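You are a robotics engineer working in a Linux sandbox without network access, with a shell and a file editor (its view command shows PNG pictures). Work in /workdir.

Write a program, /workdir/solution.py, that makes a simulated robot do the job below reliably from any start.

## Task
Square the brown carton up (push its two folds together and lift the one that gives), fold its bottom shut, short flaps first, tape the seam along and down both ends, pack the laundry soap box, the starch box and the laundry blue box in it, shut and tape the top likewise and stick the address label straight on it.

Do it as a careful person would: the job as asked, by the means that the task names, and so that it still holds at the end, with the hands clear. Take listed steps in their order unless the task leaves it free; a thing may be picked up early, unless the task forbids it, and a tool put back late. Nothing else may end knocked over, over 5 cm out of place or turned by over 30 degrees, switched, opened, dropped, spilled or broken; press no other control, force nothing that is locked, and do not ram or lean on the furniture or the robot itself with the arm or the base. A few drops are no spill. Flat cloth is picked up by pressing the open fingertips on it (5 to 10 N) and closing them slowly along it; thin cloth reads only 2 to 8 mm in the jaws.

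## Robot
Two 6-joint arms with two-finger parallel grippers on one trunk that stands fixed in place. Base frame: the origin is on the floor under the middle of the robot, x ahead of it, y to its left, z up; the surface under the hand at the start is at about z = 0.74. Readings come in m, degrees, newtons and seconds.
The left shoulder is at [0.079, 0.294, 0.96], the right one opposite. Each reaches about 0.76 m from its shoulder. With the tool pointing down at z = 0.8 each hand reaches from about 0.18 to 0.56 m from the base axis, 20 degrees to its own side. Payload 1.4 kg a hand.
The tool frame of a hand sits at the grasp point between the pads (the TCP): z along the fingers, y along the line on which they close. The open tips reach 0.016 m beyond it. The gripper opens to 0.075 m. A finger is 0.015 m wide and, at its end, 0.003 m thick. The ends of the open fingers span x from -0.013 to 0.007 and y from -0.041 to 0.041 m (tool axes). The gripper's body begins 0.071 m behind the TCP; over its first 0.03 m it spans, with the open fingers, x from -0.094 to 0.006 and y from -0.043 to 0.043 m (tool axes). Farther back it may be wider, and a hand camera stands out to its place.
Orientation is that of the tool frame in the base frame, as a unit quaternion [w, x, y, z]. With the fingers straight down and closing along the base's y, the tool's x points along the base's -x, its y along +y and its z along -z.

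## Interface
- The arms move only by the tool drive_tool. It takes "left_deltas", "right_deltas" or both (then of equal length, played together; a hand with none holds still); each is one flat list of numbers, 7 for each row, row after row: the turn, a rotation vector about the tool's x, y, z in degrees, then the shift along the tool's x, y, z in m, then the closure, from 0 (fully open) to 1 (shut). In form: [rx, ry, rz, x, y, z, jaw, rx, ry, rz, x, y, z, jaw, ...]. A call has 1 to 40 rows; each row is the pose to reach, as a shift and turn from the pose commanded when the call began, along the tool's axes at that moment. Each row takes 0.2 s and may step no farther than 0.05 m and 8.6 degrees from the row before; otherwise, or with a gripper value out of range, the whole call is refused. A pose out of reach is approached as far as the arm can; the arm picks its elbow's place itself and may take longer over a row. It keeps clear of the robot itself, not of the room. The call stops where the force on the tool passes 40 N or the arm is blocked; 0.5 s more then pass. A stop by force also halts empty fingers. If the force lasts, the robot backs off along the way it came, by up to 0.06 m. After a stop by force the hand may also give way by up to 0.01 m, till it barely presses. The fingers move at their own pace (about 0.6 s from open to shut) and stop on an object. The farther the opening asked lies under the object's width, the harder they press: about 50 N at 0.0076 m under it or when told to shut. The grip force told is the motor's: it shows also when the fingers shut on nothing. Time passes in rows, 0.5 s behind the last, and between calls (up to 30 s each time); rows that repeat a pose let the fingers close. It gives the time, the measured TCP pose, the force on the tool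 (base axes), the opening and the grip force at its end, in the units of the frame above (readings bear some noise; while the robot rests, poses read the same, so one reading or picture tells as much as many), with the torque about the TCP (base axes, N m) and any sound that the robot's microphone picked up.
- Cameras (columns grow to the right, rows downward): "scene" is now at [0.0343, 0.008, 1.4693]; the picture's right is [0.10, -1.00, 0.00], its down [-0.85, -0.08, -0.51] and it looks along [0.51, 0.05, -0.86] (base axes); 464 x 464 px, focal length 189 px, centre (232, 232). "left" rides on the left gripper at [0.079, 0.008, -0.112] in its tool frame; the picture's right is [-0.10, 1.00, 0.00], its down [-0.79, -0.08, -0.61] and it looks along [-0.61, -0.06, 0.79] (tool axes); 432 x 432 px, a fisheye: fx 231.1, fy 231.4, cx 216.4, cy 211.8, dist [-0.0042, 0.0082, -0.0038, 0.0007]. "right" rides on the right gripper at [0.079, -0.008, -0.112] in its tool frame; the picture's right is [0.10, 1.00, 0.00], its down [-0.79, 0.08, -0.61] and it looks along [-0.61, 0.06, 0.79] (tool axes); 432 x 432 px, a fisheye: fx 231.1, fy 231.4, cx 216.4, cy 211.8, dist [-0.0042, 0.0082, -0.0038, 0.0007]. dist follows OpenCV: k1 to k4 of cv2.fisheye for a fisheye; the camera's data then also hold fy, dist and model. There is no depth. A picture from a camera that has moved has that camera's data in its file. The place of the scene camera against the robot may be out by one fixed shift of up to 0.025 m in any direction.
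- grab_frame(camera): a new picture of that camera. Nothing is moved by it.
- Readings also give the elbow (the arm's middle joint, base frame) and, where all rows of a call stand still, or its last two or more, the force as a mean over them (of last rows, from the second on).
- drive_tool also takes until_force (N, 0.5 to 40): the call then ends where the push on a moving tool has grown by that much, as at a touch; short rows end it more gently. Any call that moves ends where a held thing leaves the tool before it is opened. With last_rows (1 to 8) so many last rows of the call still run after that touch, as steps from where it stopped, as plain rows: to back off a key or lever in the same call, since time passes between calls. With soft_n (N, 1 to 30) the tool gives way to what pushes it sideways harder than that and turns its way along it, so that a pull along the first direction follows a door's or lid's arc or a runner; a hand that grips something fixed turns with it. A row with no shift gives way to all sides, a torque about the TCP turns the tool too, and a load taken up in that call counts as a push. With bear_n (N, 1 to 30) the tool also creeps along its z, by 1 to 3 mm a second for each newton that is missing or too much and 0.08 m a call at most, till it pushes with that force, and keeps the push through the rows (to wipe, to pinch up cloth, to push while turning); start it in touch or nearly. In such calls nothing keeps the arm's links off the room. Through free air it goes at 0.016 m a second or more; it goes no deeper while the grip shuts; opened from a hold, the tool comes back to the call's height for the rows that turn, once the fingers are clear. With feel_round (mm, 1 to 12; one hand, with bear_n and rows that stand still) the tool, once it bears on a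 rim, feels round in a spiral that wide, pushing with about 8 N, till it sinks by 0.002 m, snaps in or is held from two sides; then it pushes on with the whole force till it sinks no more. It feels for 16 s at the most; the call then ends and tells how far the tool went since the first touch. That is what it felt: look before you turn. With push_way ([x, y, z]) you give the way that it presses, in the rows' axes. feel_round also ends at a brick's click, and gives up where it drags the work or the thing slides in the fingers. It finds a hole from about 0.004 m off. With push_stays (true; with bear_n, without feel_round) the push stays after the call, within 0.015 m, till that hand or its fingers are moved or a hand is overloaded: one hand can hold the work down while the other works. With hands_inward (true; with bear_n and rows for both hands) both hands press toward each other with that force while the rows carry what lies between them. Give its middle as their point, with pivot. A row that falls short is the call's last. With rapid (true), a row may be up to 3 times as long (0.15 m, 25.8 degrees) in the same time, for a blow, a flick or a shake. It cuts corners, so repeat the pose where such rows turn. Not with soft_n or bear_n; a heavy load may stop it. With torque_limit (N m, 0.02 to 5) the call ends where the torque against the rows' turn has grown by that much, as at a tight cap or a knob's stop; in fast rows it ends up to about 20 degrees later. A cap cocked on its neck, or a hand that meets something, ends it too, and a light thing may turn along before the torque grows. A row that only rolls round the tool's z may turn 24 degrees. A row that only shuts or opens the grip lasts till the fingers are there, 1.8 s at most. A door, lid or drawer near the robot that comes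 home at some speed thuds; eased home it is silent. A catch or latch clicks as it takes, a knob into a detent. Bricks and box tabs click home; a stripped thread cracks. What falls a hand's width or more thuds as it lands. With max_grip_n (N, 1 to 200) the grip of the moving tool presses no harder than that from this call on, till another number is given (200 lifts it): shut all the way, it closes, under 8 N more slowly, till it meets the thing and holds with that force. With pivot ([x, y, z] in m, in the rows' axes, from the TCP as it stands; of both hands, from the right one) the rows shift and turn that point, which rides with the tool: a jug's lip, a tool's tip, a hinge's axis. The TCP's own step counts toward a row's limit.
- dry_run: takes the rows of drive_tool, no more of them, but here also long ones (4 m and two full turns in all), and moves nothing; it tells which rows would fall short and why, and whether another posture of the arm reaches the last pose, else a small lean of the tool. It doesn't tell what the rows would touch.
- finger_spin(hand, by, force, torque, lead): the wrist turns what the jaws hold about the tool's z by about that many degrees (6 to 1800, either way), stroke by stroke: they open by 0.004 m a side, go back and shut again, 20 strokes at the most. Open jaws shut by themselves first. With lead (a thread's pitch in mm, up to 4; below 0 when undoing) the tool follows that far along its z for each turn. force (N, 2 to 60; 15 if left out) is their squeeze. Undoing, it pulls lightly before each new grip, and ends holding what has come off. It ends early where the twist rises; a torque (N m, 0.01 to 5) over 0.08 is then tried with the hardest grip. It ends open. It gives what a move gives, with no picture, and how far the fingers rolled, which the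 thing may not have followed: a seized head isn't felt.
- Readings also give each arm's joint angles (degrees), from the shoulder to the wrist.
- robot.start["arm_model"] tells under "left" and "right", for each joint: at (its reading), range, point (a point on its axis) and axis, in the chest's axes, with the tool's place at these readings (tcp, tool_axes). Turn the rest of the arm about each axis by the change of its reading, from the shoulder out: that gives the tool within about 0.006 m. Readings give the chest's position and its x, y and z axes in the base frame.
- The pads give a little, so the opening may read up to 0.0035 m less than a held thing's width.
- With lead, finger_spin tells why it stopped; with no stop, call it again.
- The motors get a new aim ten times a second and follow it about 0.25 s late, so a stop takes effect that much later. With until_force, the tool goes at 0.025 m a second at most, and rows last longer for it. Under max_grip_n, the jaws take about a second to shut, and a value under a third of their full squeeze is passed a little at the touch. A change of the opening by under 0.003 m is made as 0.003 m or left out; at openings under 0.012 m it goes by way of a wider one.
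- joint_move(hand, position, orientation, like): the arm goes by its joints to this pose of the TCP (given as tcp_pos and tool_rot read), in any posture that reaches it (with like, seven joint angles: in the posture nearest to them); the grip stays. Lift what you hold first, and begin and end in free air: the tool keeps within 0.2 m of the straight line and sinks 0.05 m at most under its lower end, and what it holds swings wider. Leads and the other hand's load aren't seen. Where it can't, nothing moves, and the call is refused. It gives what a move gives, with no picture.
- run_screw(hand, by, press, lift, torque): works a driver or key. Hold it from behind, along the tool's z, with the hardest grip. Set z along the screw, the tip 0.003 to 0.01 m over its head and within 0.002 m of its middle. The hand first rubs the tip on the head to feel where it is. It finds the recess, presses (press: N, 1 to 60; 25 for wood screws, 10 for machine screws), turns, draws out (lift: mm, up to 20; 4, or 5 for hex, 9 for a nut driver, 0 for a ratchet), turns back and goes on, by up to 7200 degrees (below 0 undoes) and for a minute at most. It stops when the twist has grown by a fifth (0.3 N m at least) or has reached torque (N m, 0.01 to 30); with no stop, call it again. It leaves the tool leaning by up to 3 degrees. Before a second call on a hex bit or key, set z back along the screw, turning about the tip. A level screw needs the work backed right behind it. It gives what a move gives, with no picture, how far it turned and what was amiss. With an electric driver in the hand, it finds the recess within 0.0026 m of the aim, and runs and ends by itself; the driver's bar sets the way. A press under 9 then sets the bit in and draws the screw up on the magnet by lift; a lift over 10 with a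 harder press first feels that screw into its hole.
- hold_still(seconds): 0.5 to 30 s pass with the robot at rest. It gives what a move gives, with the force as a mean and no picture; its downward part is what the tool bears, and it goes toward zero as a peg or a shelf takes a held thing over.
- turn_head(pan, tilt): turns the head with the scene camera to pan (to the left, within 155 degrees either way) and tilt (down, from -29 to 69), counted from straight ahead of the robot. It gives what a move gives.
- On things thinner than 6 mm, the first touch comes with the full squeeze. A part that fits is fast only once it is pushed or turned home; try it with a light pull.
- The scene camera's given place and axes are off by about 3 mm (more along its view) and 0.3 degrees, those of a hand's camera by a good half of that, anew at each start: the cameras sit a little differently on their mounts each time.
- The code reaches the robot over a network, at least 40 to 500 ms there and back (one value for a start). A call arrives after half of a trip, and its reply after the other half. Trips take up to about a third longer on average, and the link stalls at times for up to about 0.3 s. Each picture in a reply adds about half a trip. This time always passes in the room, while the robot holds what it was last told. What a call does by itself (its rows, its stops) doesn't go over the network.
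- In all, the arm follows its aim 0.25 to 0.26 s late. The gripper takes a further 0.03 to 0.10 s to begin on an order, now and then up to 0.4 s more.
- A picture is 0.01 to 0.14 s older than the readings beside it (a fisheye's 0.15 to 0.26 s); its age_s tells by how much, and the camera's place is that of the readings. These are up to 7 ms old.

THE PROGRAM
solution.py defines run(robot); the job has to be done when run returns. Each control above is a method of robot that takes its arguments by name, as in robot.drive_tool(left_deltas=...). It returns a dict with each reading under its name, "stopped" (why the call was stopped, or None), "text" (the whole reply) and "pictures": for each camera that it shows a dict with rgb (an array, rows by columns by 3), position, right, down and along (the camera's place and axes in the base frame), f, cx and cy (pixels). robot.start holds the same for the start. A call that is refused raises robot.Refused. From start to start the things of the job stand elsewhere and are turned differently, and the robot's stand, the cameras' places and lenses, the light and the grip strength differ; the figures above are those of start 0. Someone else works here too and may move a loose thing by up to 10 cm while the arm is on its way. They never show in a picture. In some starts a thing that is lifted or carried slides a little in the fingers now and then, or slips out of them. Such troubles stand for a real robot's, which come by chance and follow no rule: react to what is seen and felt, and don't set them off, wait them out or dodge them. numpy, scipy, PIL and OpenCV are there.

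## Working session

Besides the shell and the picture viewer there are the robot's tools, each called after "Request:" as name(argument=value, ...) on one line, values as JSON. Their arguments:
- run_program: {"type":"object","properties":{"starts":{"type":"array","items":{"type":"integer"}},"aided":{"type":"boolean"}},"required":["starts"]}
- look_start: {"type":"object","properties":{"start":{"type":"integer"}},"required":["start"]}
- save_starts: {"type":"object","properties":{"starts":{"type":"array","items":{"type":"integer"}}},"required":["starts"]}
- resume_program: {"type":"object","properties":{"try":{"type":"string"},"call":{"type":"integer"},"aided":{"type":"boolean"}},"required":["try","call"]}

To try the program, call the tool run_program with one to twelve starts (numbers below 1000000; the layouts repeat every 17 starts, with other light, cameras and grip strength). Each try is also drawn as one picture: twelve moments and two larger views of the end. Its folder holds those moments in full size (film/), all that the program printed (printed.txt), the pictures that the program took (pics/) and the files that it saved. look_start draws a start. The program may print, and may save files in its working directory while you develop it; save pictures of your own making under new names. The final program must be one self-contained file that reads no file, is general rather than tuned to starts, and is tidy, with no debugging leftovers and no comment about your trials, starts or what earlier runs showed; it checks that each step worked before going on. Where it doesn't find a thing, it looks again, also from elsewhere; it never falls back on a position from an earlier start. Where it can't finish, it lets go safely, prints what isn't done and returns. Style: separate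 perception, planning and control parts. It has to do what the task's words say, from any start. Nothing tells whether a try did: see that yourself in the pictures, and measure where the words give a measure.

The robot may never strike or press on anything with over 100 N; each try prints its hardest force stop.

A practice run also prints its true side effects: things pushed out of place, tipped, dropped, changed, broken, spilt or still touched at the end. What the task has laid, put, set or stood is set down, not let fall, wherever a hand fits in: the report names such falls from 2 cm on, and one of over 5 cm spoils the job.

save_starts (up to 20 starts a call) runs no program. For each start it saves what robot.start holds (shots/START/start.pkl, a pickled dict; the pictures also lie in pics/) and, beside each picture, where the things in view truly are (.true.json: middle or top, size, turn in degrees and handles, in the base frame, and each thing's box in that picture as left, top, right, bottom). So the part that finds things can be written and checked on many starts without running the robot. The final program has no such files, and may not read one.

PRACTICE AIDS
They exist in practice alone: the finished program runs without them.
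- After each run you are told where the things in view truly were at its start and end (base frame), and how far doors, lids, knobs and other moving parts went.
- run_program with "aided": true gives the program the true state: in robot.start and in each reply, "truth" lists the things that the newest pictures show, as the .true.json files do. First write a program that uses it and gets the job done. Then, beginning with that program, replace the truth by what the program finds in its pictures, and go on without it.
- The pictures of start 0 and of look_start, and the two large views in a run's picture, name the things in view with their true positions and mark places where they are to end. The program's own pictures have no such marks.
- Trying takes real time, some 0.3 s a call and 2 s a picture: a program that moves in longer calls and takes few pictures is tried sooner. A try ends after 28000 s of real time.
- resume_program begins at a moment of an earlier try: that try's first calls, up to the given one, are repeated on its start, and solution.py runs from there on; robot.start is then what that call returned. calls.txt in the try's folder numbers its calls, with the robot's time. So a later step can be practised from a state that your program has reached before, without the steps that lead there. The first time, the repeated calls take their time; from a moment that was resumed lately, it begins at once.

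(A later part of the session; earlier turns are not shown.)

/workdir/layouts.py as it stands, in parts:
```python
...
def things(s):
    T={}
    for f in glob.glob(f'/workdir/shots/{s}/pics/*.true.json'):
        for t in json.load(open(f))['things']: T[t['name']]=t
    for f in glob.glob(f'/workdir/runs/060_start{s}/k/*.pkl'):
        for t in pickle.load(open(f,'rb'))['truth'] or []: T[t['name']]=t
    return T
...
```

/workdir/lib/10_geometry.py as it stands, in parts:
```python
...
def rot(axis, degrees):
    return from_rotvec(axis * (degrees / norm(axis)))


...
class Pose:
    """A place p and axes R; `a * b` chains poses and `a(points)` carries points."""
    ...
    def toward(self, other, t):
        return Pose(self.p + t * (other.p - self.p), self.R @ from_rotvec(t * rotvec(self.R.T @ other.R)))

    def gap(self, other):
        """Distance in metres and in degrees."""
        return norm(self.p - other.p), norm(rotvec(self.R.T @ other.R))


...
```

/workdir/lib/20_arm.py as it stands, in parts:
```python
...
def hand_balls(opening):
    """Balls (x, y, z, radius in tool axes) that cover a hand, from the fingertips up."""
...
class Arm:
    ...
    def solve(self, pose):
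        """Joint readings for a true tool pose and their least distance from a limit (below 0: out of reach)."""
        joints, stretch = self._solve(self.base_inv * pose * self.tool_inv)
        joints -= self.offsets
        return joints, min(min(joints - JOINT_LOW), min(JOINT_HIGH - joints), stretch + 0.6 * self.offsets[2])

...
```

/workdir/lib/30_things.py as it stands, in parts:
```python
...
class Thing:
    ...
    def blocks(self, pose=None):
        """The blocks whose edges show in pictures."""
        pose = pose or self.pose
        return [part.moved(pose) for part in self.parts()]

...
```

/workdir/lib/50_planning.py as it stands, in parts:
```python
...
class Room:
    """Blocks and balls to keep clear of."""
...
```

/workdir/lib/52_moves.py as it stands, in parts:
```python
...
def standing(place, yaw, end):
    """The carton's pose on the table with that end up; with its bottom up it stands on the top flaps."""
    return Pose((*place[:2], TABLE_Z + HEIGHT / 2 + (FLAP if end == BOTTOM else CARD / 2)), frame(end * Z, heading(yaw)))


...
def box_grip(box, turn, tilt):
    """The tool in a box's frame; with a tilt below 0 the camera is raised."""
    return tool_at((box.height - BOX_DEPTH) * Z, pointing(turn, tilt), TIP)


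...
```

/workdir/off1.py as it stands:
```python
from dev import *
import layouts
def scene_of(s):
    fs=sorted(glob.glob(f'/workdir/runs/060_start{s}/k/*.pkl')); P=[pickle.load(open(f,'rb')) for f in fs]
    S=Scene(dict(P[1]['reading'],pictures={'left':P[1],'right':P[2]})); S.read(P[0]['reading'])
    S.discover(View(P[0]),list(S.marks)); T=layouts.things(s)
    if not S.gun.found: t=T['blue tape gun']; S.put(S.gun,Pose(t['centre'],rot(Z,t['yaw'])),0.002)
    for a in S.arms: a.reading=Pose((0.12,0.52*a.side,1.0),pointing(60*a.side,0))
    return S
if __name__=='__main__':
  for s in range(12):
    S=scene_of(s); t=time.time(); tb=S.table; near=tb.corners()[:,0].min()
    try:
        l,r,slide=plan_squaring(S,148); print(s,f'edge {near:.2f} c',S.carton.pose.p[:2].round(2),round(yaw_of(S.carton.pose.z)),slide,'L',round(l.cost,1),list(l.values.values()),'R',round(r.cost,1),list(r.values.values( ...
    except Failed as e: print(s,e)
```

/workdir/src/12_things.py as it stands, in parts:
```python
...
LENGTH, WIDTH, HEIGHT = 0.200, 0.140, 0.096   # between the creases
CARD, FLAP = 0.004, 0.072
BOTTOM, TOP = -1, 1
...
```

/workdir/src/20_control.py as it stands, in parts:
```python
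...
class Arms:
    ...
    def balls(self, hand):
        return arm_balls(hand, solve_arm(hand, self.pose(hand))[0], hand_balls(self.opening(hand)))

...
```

```bash
cd /workdir; cat exp/common.py; python3 off3.py | tail -7
```

```text
def cal0(A):
    A.error['left'].values=vec(0.0154, 0.0009, 0.0015, 0.8532, 0.297, -0.2147, 0.1644, -0.3613, 0.1609, 2.7239, 0.0795, -1.0374, -0.0002, -0.0006, 0.0009, 0.0169, -0.1254, 0.1074)
    A.error['right'].values=vec(-0.0036, 0.0001, 0.0029, 0.3732, 0.0603, -0.8316, -0.6367, 0.028, 0.1129, -0.7261, -1.6167, 3.1362, -0.0014, 0.0019, 0.0027, 0.2626, 0.1264, 0.1504)
def tube(S):
    T=S.truth; l,r=vec(*T['brown carton left wall']['centre']),vec(*T['brown carton right wall']['centre'])
    return (l+r)/2, unit(l-r), vec(*T['brown carton back wall']['axis'])
def hold(h,c,u,phi,a,cam,d=0.104):
    f=unit(np.cross(u,Z)); s=SIDE[h]
    dd=np.cos(np.radians(phi))*f-np.sin(np.radians(phi))*Z
    z=np.cos(np.radians(a))*dd-s*np.sin(np.radians(a))*u
    R=frame(z,-cam*s*u)
    return Pose(c+s*(d+0.007)*u-0.016*z,R)
def turn(S,A,c0,u,h0,h1,c1=None,F=7,off=0*Z,par=None,opening=0.055):
    par=par or {'left':(58,-1,35),'right':(45,1,10)}
    c1=vec(*(c0 if c1 is None else c1)[:2],0.74+h1); jaw=jaw_for(opening)
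    H=lambda h,c,phi,out=0: hold(h,c,u,phi+par[h][2],*par[h][:2],d=0.104+out)
    P=lambda h,c,phi: pressing(h,H(h,c,phi),-SIDE[h]*F*u)
    path=[]
    for t in np.linspace(0,1,10):
        a=np.radians(90*t); c=c0+(c1-c0)*t; c[2]=0.74+h0*np.cos(a)+h1*np.sin(a)+0.02
        path.append((c+rot(u,90*t)@off,90*t))
    path.append((c1+rot(u,90)@off,90))
    S.say('margins',[[int(reach_margin(h,P(h,*s))) for s in path] for h in HANDS])
    for h in HANDS: A.travel(h,H(h,c0+off,0,0.025),room(S)+[Block(Pose(c0,frame(Z,u)),(0.21,2*h1,2*h0))],jaw); A.rest(h)
    for h in HANDS: A.look(h)
    A.follow({h:[H(h,c0+off,0),P(h,c0+off,0)] for h in HANDS},speed=0.04); S.say(S.angles(),tube(S))
    A.look('scene')
    A.follow({h:[P(h,*s) for s in path[:-1]] for h in HANDS},speed=0.08,spin=25); A.look('scene'); S.say(S.angles(),tube(S))
    A.follow({h:[P(h,*path[-1])] for h in HANDS},speed=0.04,spin=25); S.say(S.angles(),tube(S))
    A.follow({h:[H(h,*path[-1]),H(h,*path[-1],0.025),H(h,path[-1][0]+0.04*Z,70,0.05)] for h in HANDS},speed=0.08); A.look('scene'); S.say(S.angles(),tube(S))
def room(S,skip=()):
    B=[Block(Pose((0.6,0,0.64)),(0.7,2,0.2)),Block(Pose((0,0,1.0)),(0.1,0.1,1.2)),Block(Pose((0,0,0.7)),(0.33,0.8,0.32)),Block(Pose((0.72,-0.18,0.87)),(0.16,0.44,0.27))]
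    for n,t in S.truth.items():
        if 'size' in t and 'centre' in t and 'carton' not in n and 'leaflet' not in n and n not in skip: B.append(Block(Pose(t['centre'],rot(Z,t['yaw'])),t['size']))
    return B
ROLLER=vec(0.141,-0.050,0)
GRIP=Pose((-0.05,-0.0235,-0.002),rot(Z,3)@rot(Y,-30)@DOWN)
def gun_pose(centre,lean,travel=Y):
    R=rot(np.cross(Z,travel),lean)@np.column_stack([-Z,-travel,np.cross(Z,travel)])
    return Pose(centre-R@ROLLER,R)*GRIP
def take_gun(S,A,K):
    t=S.truth['blue tape gun']; G=K['gun']=Pose(t['centre'],rot(Z,t['yaw']))*GRIP
    A.travel('right',G.shifted(0.06*Z),room(S)+K['C'].blocks(),OPEN,speed=0.25); A.rest('right'); A.look('right'); A.move('right',G,speed=0.06); A.grip('right',SHUT); A.wait(0.5)
    A.shift('right',0.15*Z,speed=0.08); A.wait(0.5); A.look('right'); S.say(S.truth['blue tape gun'])
GUN_BALLS=np.array([[*GRIP.inv()(vec(x,y,0)),r] for x,y,r in ((0.141,-0.05,0.03),(0.09,-0.03,0.035),(0.033,0.009,0.062),(-0.05,-0.025,0.02),(-0.14,-0.028,0.02))])
def roller(A): return (A.pose('right')*GRIP.inv())(ROLLER)
def gunsay(S,A,tag=''):
    G=A.pose('right')*GRIP.inv(); t=S.truth['blue tape gun']
    S.say(tag,'roller',roller(A),'n',G.R[:,2],'centre',G.p,'true',t['centre'],t['yaw'],t['tilt'])
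WN={'left':LEFT,'back':BACK,'right':RIGHT,'front':FRONT}
def carton_from(T,old=None):
    C=Carton(Pose(),90.0 if old is None else old.square)
    if old: C.flaps=dict(old.flaps)
    for n,t in T.items():
        w=n.split()
        if n.startswith('brown carton') and 'now' in t:
            if w[3]=='wall': C.square=180-t['now'] if w[2]=='back' else t['now']
            else: C.flaps[TOP if w[3]=='top' else BOTTOM,WN[w[2]]]=t['now']
    a,b=[],[]
    for n,t in T.items():
        w=n.split()
        if n=='brown carton': a.append(C.wall(FRONT)[0].p); b.append(t['centre'])
        elif n.startswith('brown carton') and 'now' in t:
            if w[3]=='wall': a.append(C.wall(WN[w[2]])[0].p); b.append(t['centre'])
            else:
                k=(TOP if w[3]=='top' else BOTTOM,WN[w[2]]); a+=[C.flap(*k).pose.p,C.hinge(*k).p]; b+=[t['centre'],t['pivot']]
    a,b=np.array(a),np.array(b)
    if len(a)<4: return old
    R=Rotation.align_vectors(b-b.mean(0),a-a.mean(0))[0].as_matrix()
    C.pose=Pose(b.mean(0)-R@a.mean(0),R); C.res=np.abs(C.pose(a)-b).max(); return C
def see(S,A,K,tag='',cam='scene'):
    A.look(cam); C=K['C']=carton_from(S.seen,K.get('C'))
    S.say(tag,'c',C.pose.p,'x',C.pose.R[:,0].round(2),'z',C.pose.R[:,2].round(2),'sq',C.square,'B',[C.flaps[BOTTOM,w] for w in range(4)],'T',[C.flaps[TOP,w] for w in range(4)]); return C
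def pinch(C,end,wall,bend,cam,skew=0,along=0,depth=0.03):
    F=C.hinge(end,wall)*Pose(R=rot(X,-bend))
    return F*Pose((along,0,FLAP-depth),rot(Y,skew)@frame(-Z,cam*X))
def corners(C):
    S=np.array([[x,y,z] for x in(-1,1) for y in(-1,1) for z in(-1,1)])
    return np.vstack([b.pose(S*b.half) for b in C.blocks()])
def placed(C,pose):
    D=Carton(pose,C.square); D.flaps=dict(C.flaps); return D
def standing(place,head,end):
    return Pose(vec(*place[:2],TABLE_Z+(0.12 if end==BOTTOM else 0.05)),frame(end*Z,heading(head)))
def plan_turn(C,goal,end,wall,hand):
    up=rot(np.cross(end*C.pose.R[:,2],Z),90); axis=np.cross(end*C.pose.R[:,2],Z)
    local=C.pose.inv()(corners(C)); best=None
    for flip in (0,180):
      yaw=wrap(yaw_of(goal.R[:,0])+flip-yaw_of(up@C.pose.R[:,0]))
      if abs(yaw)>125: continue
      for start in (0.0,0.3,0.6):
        way=[]
        for t in np.linspace(0,1,11):
            R=rot(Z,yaw*np.clip((t-start)/(1-start),0,1))@rot(axis,90*min(t/0.8,1))@C.pose.R
            p=C.pose.p+t*(goal.p-C.pose.p); p[2]=TABLE_Z-(local@R.T)[:,2].min()+0.015*min(1,t*5); way.append(placed(C,Pose(p,R)))
        way.append(placed(C,Pose(goal.p,R)))
        for cam in (1,-1):
          for skew in (-20,-10,0,10,20):
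            for b1 in ((-25,-10,0),(-35,-10,0),(-35,0,0),(-35,-10,-12)):
              P=[pinch(D,end,wall,b,cam,skew) for D,b in zip(way,np.interp(np.linspace(0,1,12),[0,0.5,1],b1))]
              m=reach_margin(hand,P[0]*Pose(-0.05*Z),*P)
              if best is None or m>best[0]: best=(m,P,(flip,int(yaw),start,cam,skew,b1),way[-1])
    return best
def fold_pose(C,end,wall,angle,R,rho=0.048,off=0,along=0,opening=0):
    F=C.hinge(end,wall)*Pose(R=rot(X,-angle)); n=-F.R[:,1]
    tips=vec([0.007,0,0.016],[-0.013,0,0.016])@R.T
    w=np.exp(-(tips@n)/0.002); w/=w.sum()
    return Pose(F(vec(along,-CARD/2-off,rho))-w@tips,R)
def take_flap(S,A,h,C,end,wall,P):
    F=C.flap(end,wall).pose; tip=P(0.016*Z); along=F.inv()(tip)[0]
    at=lambda d: Pose(F(vec(along,0,FLAP/2-d))-0.016*P.R[:,2],P.R)
    S.say('take',[int(reach_margin(h,p)) for p in (at(-0.015),at(0.04),P)])
    A.travel(h,at(-0.015),room(S)+C.blocks(),OPEN); A.rest(h); A.move(h,at(0.04),speed=0.08); A.move(h,(P,jaw_for(0.02)),speed=0.04); A.grip(h,SHUT)
    if A.opening(h)<0.0015: raise StepFailed('no flap')
def aiming(head,down,cam):
    z=np.cos(np.radians(down))*heading(head)-np.sin(np.radians(down))*Z
    return frame(z,cam*heading(head+90))

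SHUT_BALLS=hand_balls(0)
def tilted(head,fore,side,cam):
    return frame(np.tan(np.radians(fore))*heading(head)+np.tan(np.radians(side))*heading(head+90)-Z,heading(head+180+cam))
def level(head,fore,cam=0):
    return rot(heading(head+90),-fore)@frame(-Z,heading(head+180+cam))
FINGERS=np.array([[x,s*t,z] for s in (-1,1) for x,t,z in ((0.007,0.003,0.015),(-0.006,0.003,0.015),(0.008,0.014,-0.034),(-0.053,0.014,-0.034))])
def crease_moment(wall,angle): return (0.55 if wall in SHORT_WALLS else 0.8)*np.radians(0.384*angle+4.7)
def others(C,end,wall): return [b for b,k in zip(C.blocks(),[0]*4+list(C.flaps)) if k!=(end,wall) and not (k and k[1] in SHORT_WALLS and C.flaps[k]>50)]
def judge(h,P,B,balls):
    m=reach_margin(h,*P)
    return (m,-1) if m<5 else (m,clearance(np.vstack([carried(p,balls) for p in P]),B))
def brief(S): return ' '.join(x for x in S.angles().split() if S.end+'f' in x or 'lw' in x)+' '+S.where()[:22]
def straddle_pose(C,end,wall,cam,skew,along,u,depth):
    return C.hinge(end,wall)*Pose((along,u,-depth),rot(Y,skew)@frame(-Z,cam*X))*Pose(-0.015*Z)
def plan_straddle(C,end,wall,blocks,hands=HANDS):
    B=blocks+[C.flap(end,w) for w in LONG_WALLS]; out=[]
    for h in hands:
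      for cam in (1,-1):
        for skew in (-30,-20,-10,0,10,20,30):
          for along in (-0.04,-0.03,-0.02,-0.01,0,0.01,0.02,0.03,0.04):
            m,g=judge(h,[straddle_pose(C,end,wall,cam,skew,along,0.018,d) for d in (-0.065,0,0.036)],B,hand_balls(0.064))
            out.append((round(min(g,0.02)+min(m,15)/1500-abs(along)/10,4),h,int(m),round(g,3),(cam,skew,along)))
    return sorted(out,key=lambda o:-o[0])
def overbend(S,A,K,end,wall,hands=HANDS):
    S.end='bt'[end==TOP]
    C=K['C']; r=plan_straddle(C,end,wall,room(S),hands)[0]; S.say(r); h=r[1]
    Q=lambda u,d: straddle_pose(C,end,wall,*r[-1],u,d)
    A.travel(h,Q(0.018,-0.065),room(S)+C.blocks(),jaw_for(0.064)); A.rest(h)
    A.move(h,Q(0.018,-0.03),pressing(h,Q(0.018,0),-7*Z),pressing(h,Q(0.02,0.018),-8*Z),speed=0.05); S.say('in',brief(S))
    A.move(h,(pressing(h,Q(0.014,0.036),-8*Z),jaw_for(0.044)),speed=0.04); S.say('deep',brief(S))
    A.move(h,(pressing(h,Q(0.007,0.036),-6*Z),jaw_for(0.028)),speed=0.02,max_grip_n=25); A.wait(2); S.say('squeezed',brief(S))
    A.move(h,(Q(0.018,0.01),jaw_for(0.06)),Q(0.018,-0.065),speed=0.08,max_grip_n=200); A.rest(h); return see(S,A,K)
def relocate(S,A,K,end,place,head,h='right'):
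    C=K['C']; goal=placed(C,C.pose.turned(rot(Z,wrap(head-yaw_of(C.pose.R[:,0]),180))).shifted(vec(*place,C.pose.p[2])-C.pose.p))
    m,w,cam,skew=max((reach_margin(h,*[pinch(D,end,w,C.flaps[end,w],cam,skew).shifted(z*Z) for D in (C,goal) for z in (0,0.045)])-abs(skew)/3,w,cam,skew) for w in LONG_WALLS for cam in (1,-1) for skew in (-20,0,20))
    S.say('relocate',m,w,cam,skew); take_flap(S,A,h,C,end,w,pinch(C,end,w,C.flaps[end,w],cam,skew))
    A.move(h,pinch(goal,end,w,C.flaps[end,w],cam,skew),speed=0.08,spin=30); A.grip(h,jaw_for(0.03)); A.move(h,A.goal(h)*Pose(-0.06*Z)); return see(S,A,K)
def plan_hold(C,end,wall,hand,blocks,others):
    B=blocks+[b for b,k in zip(C.blocks(),[0]*4+list(C.flaps)) if k!=(end,wall)]; out=[]
    for cam in (1,-1):
      for skew in (-45,-30,-15,0,15,30,45):
        for along in ((-0.03,0,0.03) if wall in SHORT_WALLS else (-0.06,0,0.06)):
          for bend in (0,-10,-20):
            P=pinch(C,end,wall,C.flaps[end,wall]+bend,cam,skew,along,0.02)
            sol=[solve_arm(hand,p) for p in (P,P*Pose(-0.05*Z))]; m=min(s[1] for s in sol)
            if m<5: continue
            b=arm_balls(hand,sol[0][0],hand_balls(0.004)); g=clearance(arm_balls(hand,sol[0][0],hand_balls(0.05)),B); o=clearance(b,(),others)
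            out.append((round(min(g,0.015)+min(m,15)/1000+min(o,0.03)+bend/4000,4),(cam,skew,along,bend),int(m),round(g,3),round(o,3),P))
    return sorted(out,key=lambda o:-o[0])
CAMERA_AT=vec(0.079,0,-0.112)
def viewpoint(h,target,az,el,dist,blocks,others=None):
    best=None
    for da in (0,15,-15,30,-30):
      for de in (0,12,-12):
        for dd in (0,0.06):
          for roll in (0,40,-40,80,-80):
            sight=-(np.cos(np.radians(el+de))*heading(az+da)+np.sin(np.radians(el+de))*Z)
            R=frame(sight,-Z+0.01*heading(az))@rot(Z,180+roll)@rot(Y,12)
            P=Pose(target-(dist+dd)*sight-R@CAMERA_AT,R); j,m=solve_arm(h,P)
            for Pq in (P,):
              if m<6: continue
              g=clearance(arm_balls(h,j,hand_balls(0.075)),blocks,others)
              if g<0.025: continue
              s=min(g,0.03)*1000+min(m,12)-abs(da)/4-abs(de)/3-dd*80-abs(roll)/40
              if best is None or s>best[0]: best=(s,P,(da,de,dd,roll,int(m),round(g,3)))
    return best

TIP=vec(-0.008,0,0.016); BACKLINE=unit([-0.045,0,-0.05])
def stroke_pose(C,end,wall,a,side,along,lap=0.024,flat=40,cam=0):
    H=C.hinge(end,wall); tilt=np.interp(a,[0,50,70,80,100,122],[27,flat-3,flat,flat-2,28,20])
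    R=rot(H.R[:,1],side)@level(yaw_of(H.R[:,1]),-tilt,cam); F=H*Pose(R=rot(X,-a))
    if a<=90-(48-tilt): at=F(vec(along,-CARD/2,FLAP)); return Pose(at-R@(TIP+lap*BACKLINE),R),at
    at=F(vec(along,-CARD/2,FLAP-lap)); return Pose(at-R@TIP,R),at
def plan_stroke(C,end,wall,blocks,last,hands=HANDS,flat=40):
    out=[]; B=blocks+others(C,end,wall)
    for h in hands:
      for cam in (0,15,-15,30,-30):
        for side in (-24,-16,-8,0,8,16,24):
          for along in (-0.02,-0.01,0,0.01,0.02):
            m,g=judge(h,[stroke_pose(C,end,wall,a,side,along,flat=flat,cam=cam)[0] for a in (0,50,75,last)],B,SHUT_BALLS[8:])
            out.append((round(min(g,0.02)+min(m,15)/1500-abs(along)/10-abs(cam)/10000,4),h,int(m),round(g,3),dict(side=side,along=along,flat=flat,cam=cam)))
            if m<0: break
    return sorted(out,key=lambda o:-o[0])
def stroke(S,A,K,end,wall,steps=((0,10,20,30,41,52),(62,72),(80,90),(100,112),(124,)),hands=HANDS,err=0*Z,flat=40):
    S.end='bt'[end==TOP]
    C=K['C']; r=plan_stroke(C,end,wall,room(S),steps[-1][-1],hands,flat)[0]; S.say(r); h=r[1]; H=C.hinge(end,wall)
    def P(a):
        Q,at=stroke_pose(C,end,wall,a,**r[-1]); F=1.0+crease_moment(wall,max(a,12))/max(H.inv()(at)[1],0.017)
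        return pressing(h,Q,-F*Z,at).shifted(err)
    A.travel(h,stroke_pose(C,end,wall,0,**r[-1])[0].shifted(0.025*Z+err),room(S)+C.blocks(),SHUT); A.rest(h)
    for angs in steps:
        if A.move(h,*[P(a) for a in angs],speed=0.06,spin=20): raise StepFailed('stop')
        D=carton_from(S.truth,C); S.say(angs[-1],brief(S),'tip',D.hinge(end,wall).inv()(A.pose(h)(TIP)).round(3),A.force(h))
    A.move(h,*[stroke_pose(C,end,wall,a,**r[-1])[0].shifted(dz*Z) for a,dz in ((90,0.005),(60,0.02),(50,0.06))],speed=0.1); A.rest(h); return see(S,A,K)
def long_pose(C,end,wall,a,fore,lean,along=0,rho=0.055,off=0):
    H=C.hinge(end,wall); F=H*Pose(R=rot(X,-a)); away=H.R[:,0]*np.sign(H.R[0,0])
    R=frame(np.tan(np.radians(lean))*H.R[:,1]+np.tan(np.radians(fore))*away-Z,-away)
    at=F(vec(0,-CARD/2-0.002-off,rho))+along*away
    return Pose(at-R@vec(-0.002,0,0.015),R),at,F.R[:,1]
def close_long(S,A,K,end,steps=((0,8),(16,),(24,),(32,),(45,),(60,75),(90,)),extra=0):
    C=K['C']; W=dict(zip(HANDS,sorted(LONG_WALLS,key=lambda w:-C.wall(w)[0].p[1]))); par={}
    for h in HANDS:
        par[h]=max(((min(reach_margin(h,*[long_pose(C,end,W[h],a,f,l,off=o)[0] for a,o in ((0,0.02),(45,0),(90,0))]),20)-abs(f)/5-abs(l-35)/4,f,l) for f in (-10,0,10,20,30) for l in (30,35,45)))
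    S.say(par)
    def P(h,a):
        Q,at,n=long_pose(C,end,W[h],a,*par[h][1:]); return pressing(h,Q,n*(crease_moment(W[h],a)/0.055+extra),at)
    for h in HANDS: A.travel(h,long_pose(C,end,W[h],0,*par[h][1:],off=0.02)[0],room(S)+C.blocks(),SHUT); A.rest(h)
    for angs in steps:
        stop=A.follow({h:[P(h,a) for a in angs] for h in HANDS},speed=0.05)
        S.say(angs[-1],brief(S),A.force('left'),A.force('right'))
        if stop: raise StepFailed(stop)
    see(S,A,K)
    A.follow({h:[long_pose(C,end,W[h],a,*par[h][1:],off=o)[0] for a,o in ((75,0),(55,0.005),(45,0.04))] for h in HANDS},speed=0.08)
    return see(S,A,K)
def settle(A,h,P,tol=0.001):
    for _ in range(4):
        off=P.p-A.pose(h).p
        if np.linalg.norm(off)<tol: break
        A.move(h,A.goal(h).shifted(off),speed=0.05)
    return off
def press_pose(C,end,wall,z,inset=0.036,lean=10):
    H=C.hinge(end,wall); R=frame(np.tan(np.radians(lean))*H.R[:,1]-Z,-H.R[:,1])
    return Pose(H(vec(0,inset,z))-R@vec(-0.003,0,0.016),R)
def push_long(S,A,K,h,end,wall,steps,down=2,rho=0.06):
    C=K['C']
    _,f,l=max(((min(reach_margin(h,*[long_pose(C,end,wall,a,f,l,off=o)[0] for a,o in ((0,0.02),(45,0),(90,0))]),20)-abs(f)/5-abs(l-40)/4,f,l) for f in (-10,0,10,20,30) for l in (30,40,50)))
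    S.say('push',h,_,f,l)
    def P(a):
        Q,at,n=long_pose(C,end,wall,a,f,l,rho=np.interp(a,[50,90],[rho,0.054])); return pressing(h,Q,n*(crease_moment(wall,a)/rho)-down*Z*min(1,a/15),at)
    A.travel(h,long_pose(C,end,wall,0,f,l,rho=rho,off=0.02)[0],room(S)+C.blocks(),SHUT); A.rest(h); yield
    for angs in steps:
        stop=A.move(h,*[P(a) for a in angs],speed=0.05)
        S.say(angs[-1],brief(S),A.force('left'),A.force('right'))
        if stop: raise StepFailed(stop)
def end_pinch(C,end,wall,a,skew,cam=-1,rho=0.05,inset=0.022,toward=heading(130)):
    H=C.hinge(end,wall); s=np.sign(H.R[:,0]@toward); F=H*Pose(R=rot(X,-a))
    z=-np.sin(np.radians(skew))*s*X-np.cos(np.radians(skew))*Z
    R=frame(z,cam*(Z-s*X))
    return F*Pose(vec(s*(0.097-inset),0,rho)-0.012*z,R)

def shut_long(S,A,K,end):
    C=K['C']; first,second=sorted(LONG_WALLS,key=lambda w:-C.wall(w)[0].p@heading(40)); h='right'
    E=lambda a,D=C: end_pinch(D,end,first,a,75,inset=0.03); a0=C.flaps[end,first]
    A.travel('left',E(a0)*Pose(-0.05*Z),room(S)+C.blocks(),jaw_for(0.04)); A.rest('left'); A.look('left')
    A.move('left',E(a0),speed=0.05); settle(A,'left',E(a0)); A.grip('left',SHUT); C=see(S,A,K)
    Q=lambda z: press_pose(C,end,second,z,lean=15,inset=0.04)
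    A.travel(h,Q(0.045),room(S)+C.blocks(),OPEN); settle(A,h,Q(0.045)); A.look(h)
    off=A.goal(h).p-Q(0.045).p
    A.move(h,pressing(h,Q(0.02),-2*Z).shifted(off),pressing(h,Q(0),-8*Z).shifted(off),speed=0.03); S.say('held',brief(S),A.pose(h).p-Q(0).p,A.force(h))
    G=A.goal('left'); H=C.hinge(end,first); F=lambda a: G.turned(rot(H.R[:,0],a0-a),H.p)
    for angs in ((15,30),(45,),(60,),(70,)):
        A.move('left',*[F(a) for a in angs],spin=25); S.say(angs[-1],brief(S),A.force('left'),A.opening('left'))
    see(S,A,K)
    A.move(h,Q(0.02),Q(0.08),speed=0.08); A.rest(h); see(S,A,K)
    for _ in push_long(S,A,K,'right',end,second,((0,10,20),(32,45),(60,75),(88,))): pass
    see(S,A,K)
    A.move(h,A.goal(h).shifted(0.04*Z-0.02*C.hinge(end,second).R[:,1]),A.goal(h).shifted(0.08*Z-0.07*C.hinge(end,second).R[:,1]),speed=0.08); see(S,A,K)
    A.move('left',F(55),F(40),spin=25); A.grip('left',jaw_for(0.02)); A.move('left',A.goal('left')*Pose(-0.05*Z),speed=0.08); see(S,A,K)
def gun_view(S,A,target,az,el,dist=0.17):
    v=viewpoint('left',target,az,el,dist,room(S,['blue tape gun'])+S.keep['C'].blocks(),np.vstack([A.balls('right'),carried(A.pose('right'),GUN_BALLS)]))
    A.travel('left',v[1],room(S,['blue tape gun'])+S.keep['C'].blocks()+[Block(Pose(b[:3]),[1.6*b[3]]*3) for b in carried(A.pose('right'),GUN_BALLS)],OPEN); A.wait(0.5); return A.look('left')

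def fold_by_end(S,A,K,end,wall,last=82,down=4,goal=None):
    C=K['C']; a0=C.flaps[end,wall]; h='left'; EP=lambda D,a,k: end_pinch(D,end,wall,a,k,rho=0.056,inset=0.024)
    m,skew=max((min(reach_margin(h,EP(C,a0,k)*Pose(-0.05*Z),*[EP(C,a,k) for a in (a0,45,last)],*([EP(goal,42,k),EP(goal,42,k)*Pose(-0.04*Z)] if goal else [])),20)-abs(k-75)/5,k) for k in (60,68,75,83,90)); S.say('end pinch',m,skew)
    E=EP(C,a0,skew)
    A.travel(h,E*Pose(-0.05*Z),room(S)+C.blocks(),jaw_for(0.04)); A.rest(h)
    A.move(h,E,speed=0.05); settle(A,h,E); A.grip(h,SHUT)
    G=A.goal(h); H=C.hinge(end,wall); F=lambda a: G.turned(rot(H.R[:,0],a0-a),H.p)
    P=lambda a: pressing(h,F(a),-(0.5+down*a/70)*Z,H.p+0.07*H.R[:,0]*np.sign(H.R[:,0]@(G.p-H.p)))
    for angs in ((a0+10,max(a0+15,45),60),(75,),(last,)):
        A.move(h,*[P(a) for a in angs],spin=25); S.say(angs[-1],brief(S),A.force(h))
    A.wait(2)
    A.move(h,P(60),F(42),spin=25); S.say('back',brief(S))
    if goal:
        A.move(h,*[C.pose.toward(goal.pose,t)*C.pose.inv()*F(42) for t in np.linspace(0,1,6)[1:]],speed=0.08,spin=25); S.say('moved',brief(S))
    A.grip(h,jaw_for(0.02)); A.move(h,A.goal(h)*Pose(-0.04*Z),speed=0.08); return see(S,A,K)
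def seam(C,end):
    """frame on the shut lid: x from the near end to the far end, z up"""
    x=C.pose.R[:,0]*np.sign(C.pose.R[:,0]@heading(-30))
    return Pose(C.pose(end*(HEIGHT/2+CARD/2)*Z),frame(Z,x))
def pincer(C,end,a,along,fore,rho=0.058,up=0):
    F=seam(C,end); R=frame(np.tan(np.radians(fore))*F.R[:,0]-Z,-F.R[:,0]); t=np.radians(a)
    at=F(vec(along,0,rho*np.cos(t)+0.002*np.sin(t)-0.002+up))
    return Pose(at-R@vec(0.002 if fore>10 else -0.003,0,0.016),R),at,min(2*(0.072-rho*np.sin(t)+0.002*np.cos(t)),0.075)
def hold_seam(S,A,K,end,along=-0.055):
    C=K['C']; h='left'; a0=np.mean([C.flaps[end,w] for w in LONG_WALLS])
    m,fore=max((min(reach_margin(h,pincer(C,end,a0,along,f,up=0.03)[0],pincer(C,end,90,along,f)[0]),15)-abs(f-15)/5,f) for f in range(0,60,5)); S.say('hold',m,fore)
    Q=pincer(C,end,a0,along,fore,up=0.025)[0]
    A.travel(h,Q,room(S)+C.blocks(),OPEN); settle(A,h,Q); A.look(h); off=A.goal(h).p-Q.p
    def P(a):
        Q,at,o=pincer(C,end,a,along,fore); return pressing(h,Q,-24*Z*np.clip((a-a0)/(90-a0),0,1),at).shifted(off),jaw_for(o)
    for angs in ((a0,50),(60,75),(90,)):
        A.move(h,*[P(a) for a in angs],speed=0.04); S.say(angs[-1],brief(S),A.force(h),A.opening(h))
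    return see(S,A,K)

def gun_true(S,A):
    t=S.truth['blue tape gun']; G=A.pose('right')*GRIP.inv(); return (vec(*t['centre'])-G.p).round(3)
class Roll:
    def __init__(s,S,A,F,off=None):
        s.S,s.A,s.F=S,A,F; s.fix=0*Z if off is None else F.R.T@off
    def Q(s,x,z,L): return gun_pose(s.F(vec(x,0,z)),L,-s.F.R[:,0])
    def P(s,x,z,L,fx,fz): return pressing('right',s.Q(x,z,L),s.F.R@vec(fx,0,fz+5),s.F(vec(x,0,z))).shifted(s.F.R@s.fix)
    def go(s,*steps,speed=0.04):
        for x,z,L,fx,fz in steps:
            stop=s.A.move('right',s.P(x,z,L,fx,fz),speed=speed,spin=20)
            at=s.F.inv()(roller(s.A)); s.fix=s.fix+0.6*(vec(x,0,z)-at)*[fx==0,1,fz==0]
            G=s.F.R.T@(s.A.pose('right')*GRIP.inv()).R
            s.S.say((x,z,L,fx,fz),at.round(3),'L',int(np.degrees(np.arcsin(G[0,0]))),'axis',G[::2,2].round(2),(s.F.R.T@s.A.force('right')).round(),s.A.opening('right'),brief(s.S))
            if stop: raise StepFailed(stop)

HANDLE=vec(-0.0928,-0.017,0)
def gun_truth(t,G):
    def res(w):
        R=from_rotvec(w)@G.R
        return np.r_[(R@HANDLE-np.subtract(t['handles'][0],t['centre']))*1000,np.degrees(np.arccos(R[2,2]))-t['tilt'],0.15*w]
    w=least_squares(res,np.zeros(3)).x; return Pose(t['centre'],from_rotvec(w)@G.R)
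class Roll2:
    """steers by the true gun pose"""
    def __init__(s,S,A,F,fix):
        s.S,s.A,s.F=S,A,F; s.fix=fix; s.grip=GRIP; s.update()
    def update(s):
        s.A.look('right'); H=s.A.pose('right'); s.T=gun_truth(s.S.truth['blue tape gun'],H*s.grip.inv()); s.grip=s.T.inv()*H
    def Q(s,x,z,L): return gun_pose(s.F(vec(x,0,z)),L,-s.F.R[:,0])*GRIP.inv()*s.grip
    def P(s,x,z,L,fx,fz): return pressing('right',s.Q(x,z,L),s.F.R@vec(fx,0,fz+5),s.F(vec(x,0,z))).shifted(s.F.R@s.fix)
    def go(s,*steps,speed=0.04):
        for x,z,L,fx,fz in steps:
            stop=s.A.move('right',s.P(x,z,L,fx,fz),speed=speed,spin=20); s.update()
            at=s.F.inv()(s.T(ROLLER)); s.fix=s.fix+0.6*(vec(x,0,z)-at)*[fx==0,1,fz==0]
            G=s.F.R.T@s.T.R
            s.S.say((x,z,L,fx,fz),at.round(3),'L',int(np.degrees(np.arcsin(G[0,0]))),'axis',np.degrees(G[::2,2]).round(),'grip',rotvec(s.grip.R@GRIP.R.T).round(),(s.F.R.T@s.A.force('right')).round(),brief(s.S))
            if stop: raise StepFailed(stop)
def anchor_pose(h,at,blocks,others):
    best=None
    for hd in range(-90,91,15):
      for f in (0,15,30,45,55,62):
        R=level(hd,f); P=Pose(at-R@vec(0.003 if f>10 else -0.003,0,0.016),R); j,m=solve_arm(h,P); m=min(m,reach_margin(h,P.shifted(0.04*Z)))
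        if m<3: continue
        s=min(m,20)-f/5+1000*min(0.06,clearance(arm_balls(h,j,SHUT_BALLS),blocks,others))/3
        if best is None or s>best[0]: best=(s,P,(hd,f,int(m)))
    return best
def loaded(hand,pose,*loads):
    joints=solve_arm(hand,pose)[0]; J=arm_jacobian(hand,joints)
    torques=sum(J.T@np.r_[f,np.cross(at-pose.p,f)] for f,at in loads)
    return arm_links(hand,joints+torques/JOINT_STIFFNESS)[1]
class Roll3(Roll2):
    def P(s,x,z,L,fx,fz):
        Q=s.Q(x,z,L); return loaded('right',Q,(s.F.R@vec(fx,0,fz),s.F(vec(x,0,z))),(5.3*Z,(Q*s.grip.inv()).p)).shifted(s.F.R@s.fix)
    def sync(s,*step):
        s.fix=0*Z; s.fix=s.F.R.T@(s.A.goal('right')*s.grip.inv())(ROLLER)-s.F.R.T@(s.P(*step)*s.grip.inv())(ROLLER); s.S.say('fix',s.fix)
    def go(s,*steps,speed=0.04):
        for x,z,L,fx,fz,free in steps:
            stop=s.A.move('right',s.P(x,z,L,fx,fz),speed=speed,spin=20); snd=[l for l in s.A.reading['text'].split('\n') if 'heard' in l]; s.update()
            at=s.F.inv()(s.T(ROLLER)); s.fix=s.fix+0.6*(vec(x,0,z)-at)*['x' in free,1,'z' in free]
            G=s.F.R.T@s.T.R
            s.S.say((x,z,L,fx,fz),at.round(3),'L',int(np.degrees(np.arcsin(G[0,0]))),'ax',np.degrees(G[::2,2]).round(),'fix',s.fix.round(3),(s.F.R.T@s.A.force('right')).round(),s.S.where()[:22],stop or '',*snd)
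def put_gun(S,A,K):
    h='right'; G=K['gun']; C=K['C']
    A.travel(h,G.shifted(0.05*Z),room(S,['blue tape gun'])+C.blocks(),load=GUN_BALLS)
    A.move(h,loaded(h,G.shifted(0.01*Z),(5*Z,(G*GRIP.inv()).p)),G.shifted(-0.002*Z),speed=0.04); A.grip(h,jaw_for(0.05)); A.move(h,G.shifted(0.07*Z),speed=0.1); A.look(h); S.say(S.truth['blue tape gun'])
def view_with(S,A,h,target,az,el,dist=0.17):
    B=room(S)+S.keep['C'].blocks(); v=viewpoint(h,target,az,el,dist,B,A.balls(HANDS[h=='left']))
    if v is None: return S.say('no view')
    A.travel(h,v[1],B,OPEN); A.wait(0.5); return A.look(h)
def park(S,A,h,jaw=OPEN): A.travel(h,Pose((0.25,0.42*SIDE[h],1.0),DOWN),room(S)+S.keep['C'].blocks(),jaw)
def label_grip(yaw,tilt,s):
    z=np.cos(np.radians(tilt))*heading(90+yaw)-np.sin(np.radians(tilt))*Z; R=frame(z,s*heading(yaw))
    return Pose(vec(np.clip(yaw/30,-1,1)*0.022,-0.057+0.009,0)-0.012*z,R)
(0.43, -0.22) -50 0.2 left (55, 45, 1) (46, [70, 36, 108, -21, 132, -27]) (65, [57, 25, 110, -9, 96, 4]) (49, [43, 40, 117, -39, 60, 36])
(0.43, -0.22) -50 0.2 right (35, -30, -1) (-63, [-22, 114, 14, -151, 26, -173]) (-12, [-23, 74, 42, 100, 15, -28]) (-6, [-17, 79, 28, 94, 49, 15])
(0.43, -0.22) -50 0.14 left (35, -30, -1) (-4, [32, 113, 14, -76, 40, 103]) (35, [32, 62, 71, -22, 38, 83]) (-46, [34, 83, 14, 65, 48, 71])
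(0.43, -0.22) -50 0.14 right (55, 60, 1) (6, [1, -21, 169, -27, 73, -45]) (37, [-18, -6, 137, 20, 39, -36]) (16, [-26, 37, 112, 54, 18, -49])
(0.43, -0.22) -70 0.2 left (55, 30, 1) (36, [63, 36, 124, -52, 113, -57]) (64, [51, 25, 111, -12, 83, -23]) (45, [38, 43, 99, -10, 47, 3])
(0.43, -0.22) -70 0.2 right (35, 0, -1) (3, [-30, 56, 120, -85, 5, 90]) (33, [-26, 40, 90, 51, 35, 28]) (-1, [-19, 67, 48, 89, 63, 46])Traceback (most recent call last):
  File "/workdir/off3.py", line 18, in <module>
    k=max(range(len(res)),key=lambda i:min(o[i][0] for o in out)); print(place,yaw,span,arm.name,out[0][k][1:4],*[(o[k][0],o[k][4]) for o in out])
                                                                                                                           ~~~~^^^
IndexError: tuple index out of range
```

```bash
cd /workdir; cat > off3.py <<'E'
from off1 import *
S=scene_of(0); C=S.carton; C.values[SQUARE]=90; A=S.right
for t in S.things():
    if t is not C: t.found=False
C.put(standing((0.43,-0.22),-50,TOP)); near=Room(C.blocks())
for box,slot in zip(S.boxes,SLOTS):
    for swing in (0,12):
        grip=box_grip(box,0,-19); side=np.sign(slot[1]); R=rot(X,side*8)@rot(Z,180*(slot[0]>0)+side*5)
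        above=C.pose*Pose((slot[0],slot[1]/2,HEIGHT/2+FLAP+box.height+0.02),rot(X,swing)@R); goal=C.pose*Pose((*slot,-0.017),R); out=''
        for t in (0,0.6,1):
            j,m=A.solve(above.toward(goal,t)*grip); b=A.balls(j,hand_balls(0.052)); g=[near.gap(x[None]) for x in b]; out+=f' m{m:.0f} g{min(g):.3f} k{np.argmin(g)-len(g)}'
        print(box.name,swing,out, j.round())
E
python3 off3.py; cat src/20_control.py; cat exp/e46.py exp/e45.py exp/e44.py
```

```text
laundry soap box 0  m0 g0.053 k-85 m21 g0.016 k-38 m33 g-0.028 k-3 [ 5. 47. 90. 55. 75. 53.]
laundry soap box 12  m14 g0.050 k-85 m27 g0.013 k-49 m33 g-0.028 k-3 [ 5. 47. 90. 55. 75. 53.]
starch box 0  m1 g0.052 k-85 m2 g0.010 k-59 m2 g0.002 k-3 [  20.   32.  118.   15.  104. -116.]
starch box 12  m1 g0.057 k-85 m1 g0.016 k-57 m2 g0.002 k-3 [  20.   32.  118.   15.  104. -116.]
laundry blue box 0  m13 g0.050 k-84 m12 g0.009 k-58 m12 g-0.022 k-3 [  20.   36.  110.   36.  111. -106.]
laundry blue box 12  m11 g0.044 k-84 m12 g0.003 k-46 m12 g-0.022 k-3 [  20.   36.  110.   36.  111. -106.]


# ============================================================================
# Control
# ============================================================================

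ROW_TIME, MAX_ROWS = 0.2, 40
FULL_OPENING = 0.075
OPEN, SHUT = 0.0, 1.0


class StepFailed(Exception):
    pass


def jaw_for(opening):
    return float(np.clip(1 - opening / FULL_OPENING, 0, 1))


class Arms:
    """Moves the hands through poses of the base frame and keeps the newest readings."""

    def __init__(self, robot):
        self.robot = robot
        self.reading = robot.start
        self.error = {hand: ArmError(hand) for hand in HANDS}
        self.aim = {hand: self.read_pose(hand) for hand in HANDS}
        self.jaw = {hand: SHUT if self.reading[hand + "_grip_force"] > 5 else jaw_for(self.opening(hand)) for hand in HANDS}

    def read_pose(self, hand):
        return Pose.from_quaternion(self.reading[hand + "_tcp_pos"], self.reading[hand + "_tool_rot"])

    def pose(self, hand):
        """Where the hand stands."""
        return self.error[hand].true(self.read_pose(hand))

    def goal(self, hand):
        """Where the hand was last sent."""
        return self.error[hand].true(self.aim[hand])

    def rest(self, hand):
        """In free air: counts further moves from where the hand has come to rest."""
        self.aim[hand] = self.read_pose(hand)

    def force(self, hand):
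        return np.array(self.reading[hand + "_force"])

    def opening(self, hand):
        return self.reading[hand + "_opening"]

    def joints(self, hand):
        return np.delete(self.reading[hand + "_joint angles"], 2)

    def play(self, rows, **options):
        """Plays rows {hand: [(pose, jaw), ...]}; returns why it was stopped, or None."""
        count = len(next(iter(rows.values())))
        for first in range(0, count, MAX_ROWS):
            deltas = {}
            for hand, steps in rows.items():
                back = self.aim[hand].inv()
                flat = []
                for pose, jaw in steps[first:first + MAX_ROWS]:
                    step = back * pose
                    flat += [*rotvec(step.R), *step.p, jaw]
                deltas[hand + "_deltas"] = [round(float(v), 5) for v in flat]
            self.reading = self.robot.drive_tool(**deltas, **options)
            stopped = self.reading["stopped"] or ("out of reach" if "out of reach" in self.reading["text"] else None)
            for hand, steps in rows.items():
                self.aim[hand], self.jaw[hand] = steps[first:first + MAX_ROWS][-1]
                if stopped or "bear_n" in options or "soft_n" in options:
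                    self.aim[hand] = self.read_pose(hand)
            if stopped:
                return stopped
        return None

    def follow(self, paths, speed=0.15, spin=40.0, **options):
        """Moves hands together along {hand: [pose or (pose, jaw), ...]}, in straight pieces."""
        rows = {hand: [] for hand in paths}
        at = {hand: (self.aim[hand], self.jaw[hand]) for hand in paths}
        for stops in zip(*paths.values()):
            goals = {hand: stop if isinstance(stop, tuple) else (stop, at[hand][1]) for hand, stop in zip(paths, stops)}
            goals = {hand: (self.error[hand].read(pose), jaw) for hand, (pose, jaw) in goals.items()}
            gaps = np.array([at[hand][0].gap(goals[hand][0]) for hand in paths]).max(axis=0)
            count = max(1, int(np.ceil(max(gaps[0] / speed, gaps[1] / spin) / ROW_TIME - 1e-6)))
            for hand in paths:
                (a, jaw_a), (b, jaw_b) = at[hand], goals[hand]
                rows[hand] += [(a.toward(b, t), jaw_a + t * (jaw_b - jaw_a)) for t in np.arange(1, count + 1) / count]
            at = goals
        return self.play(rows, **options)

    def move(self, hand, *stops, **options):
        return self.follow({hand: list(stops)}, **options)

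    def shift(self, hand, d, **options):
        return self.move(hand, self.goal(hand).shifted(d), **options)

    def grip(self, hand, jaw, **options):
        return self.play({hand: [(self.aim[hand], jaw)]}, **options)

    def balls(self, hand):
        return arm_balls(hand, solve_arm(hand, self.pose(hand))[0], hand_balls(self.opening(hand)))

    def travel(self, hand, pose, blocks, jaw=None, load=None, speed=0.22):
        """Takes a hand to a pose through free air, clear of the blocks and of the other arm."""
        jaw = self.jaw[hand] if jaw is None else jaw
        on_tool = np.vstack([hand_balls(self.opening(hand)), hand_balls(FULL_OPENING * (1 - jaw)) if load is None else load])
        other = self.balls(HANDS[hand == "left"])
        (start, _), (goal, margin) = solve_arm(hand, self.goal(hand)), solve_arm(hand, pose)
        way = margin > 0 and find_way(start, goal, lambda joints: clearance(arm_balls(hand, joints, on_tool), blocks, other))
        if not way:
            raise StepFailed(f"the {hand} hand finds no clear way")
        postures = np.vstack([joint_line(a, b, 2.0)[1:] for a, b in zip(way, way[1:])])
        poses = [self.goal(hand)] + [arm_links(hand, joints)[1] for joints in postures]
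        steps = np.array([a.gap(b) for a, b in zip(poses, poses[1:])])
        elapsed = np.r_[0, np.cumsum(np.maximum(steps[:, 0] / speed, steps[:, 1] / 38.0))]
        progress = np.linspace(0, 1, 2 + int(elapsed[-1] / ROW_TIME))[1:]
        places = np.interp(progress * elapsed[-1], elapsed, np.arange(len(poses)))
        rows = [poses[min(int(at), len(poses) - 2)].toward(poses[min(int(at) + 1, len(poses) - 1)], at - min(int(at), len(poses) - 2)) for at in places]
        rows = [(self.error[hand].read(row), self.jaw[hand] + t * (jaw - self.jaw[hand])) for row, t in zip(rows, progress)]
        if self.play({hand: rows}):
            raise StepFailed(f"the {hand} hand was stopped on its way")

    def wait(self, seconds):
        self.reading = self.robot.hold_still(seconds=seconds)

    def look(self, camera):
        return View(self.robot.grab_frame(camera=camera)["pictures"][camera])
def main(S,A,K):
    base=[Block(Pose((0.6,0,0.7)),(0.9,2,0.28)),Block(Pose((0,0,1.0)),(0.1,0.1,1.2)),Block(Pose((0,0,0.7)),(0.33,0.8,0.32))]
    home=lambda h: A.travel(h,Pose((0.25,0.42*SIDE[h],1.0),DOWN),base,OPEN)
    for h in sorted(HANDS,key=lambda h:-SIDE[h]*A.pose(h).p[1]): home(h)
    A.reading=S.turn_head(pan=-10,tilt=50); A.look('scene'); A.look('left'); A.look('right')
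    T=dict(S.truth); B=base+[Block(Pose(t['centre'],rot(Z,t['yaw'])),t['size']) for n,t in T.items() if 'leaflet' in n]
    c=vec(*T['brown carton']['centre']); u=heading(T['brown carton']['yaw'])
    for h,targets in (('left',[c-0.05*u,T['laundry soap box']['centre'],T['address label']['centre']]),('right',[c+0.2*u,T['blue tape gun']['centre']])):
        for t in targets:
            t=vec(*t); az=yaw_of(t-arm_base(h))
            for f in (10,20,30,40,50):
                P=Pose(t+0.14*Z+0.02*heading(az),level(az,f))
                if reach_margin(h,P)>6:
                    try: A.travel(h,P,B,OPEN); A.look(h)
                    except StepFailed as e: S.say(e)
                    break
        A.look('scene'); home(h)
def main(S,A,K):
    cal0(A); h='left'; C=K['C']; F=seam(C,BOTTOM); lab=lambda: (F.inv()(S.truth['address label']['centre']).round(3),[S.truth['address label'][k] for k in ('yaw','tilt','foot_top_z')])
    L=F*Pose((0,0.028,0.003),rot(Z,-90)); P=L*label_grip(0,15,-1); u=F.R[:,0]; S.say(reach_margin(h,P,P.shifted(0.06*Z)),yaw_of(u))
    view_with(S,A,'right',F(vec(-0.02,0,0.02)),-100,25,0.26)
    Q=P.shifted(0.07*Z+0.008*u)
    A.travel(h,Q,room(S,['address label'])+C.blocks()); settle(A,h,Q); off=A.goal(h).p-Q.p; A.look('right'); S.say(lab())
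    for d in (0.045*Z+0.007*u,0.025*Z+0.003*u,0.008*Z,-0.002*Z):
        A.move(h,P.shifted(d+off),speed=0.03); A.look('right'); S.say(d,lab(),F.inv()(A.pose(h)(0.012*Z)),A.reading.get('text','')[-30:])
    A.move(h,(P.shifted(off+0.005*Z),jaw_for(0.014)),speed=0.01); A.wait(0.7); A.look('right'); S.say('open',lab())
    A.shift(h,-0.03*u,speed=0.03); A.look('right'); S.say('back',lab())
    A.shift(h,-0.02*u+0.05*Z,speed=0.05); A.look('right'); S.say('up',lab(),S.where())
def main(S,A,K):
    cal0(A); h='left'; C=K['C']; t=S.truth['address label']; L=Pose(t['centre'],rot(Z,t['yaw']))
    P=L*label_grip(0,13,-1); Q=P.shifted(-0.04*L.R[:,1]); lab=lambda: {k:v for k,v in S.truth['address label'].items() if k!='name'}
    A.travel(h,Q,room(S,['address label'])+C.blocks(),jaw_for(0.026)); settle(A,h,Q); A.look(h)
    A.shift(h,P.p-Q.p,speed=0.04); settle(A,h,P); A.look(h); A.grip(h,SHUT); A.look(h); S.say(lab(),A.opening(h))
    G=A.goal(h)
    for d in (vec(0,-0.005,0.01),vec(0,-0.02,0.03),vec(0,-0.05,0.06),vec(0,-0.03,0.14)):
        A.move(h,G.shifted(L.R@d),speed=0.03); A.look('scene'); S.say(d,lab(),A.force(h))
    A.look(h); view_with(S,A,'right',vec(*S.truth['address label']['centre']),-90,20,0.25)
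```

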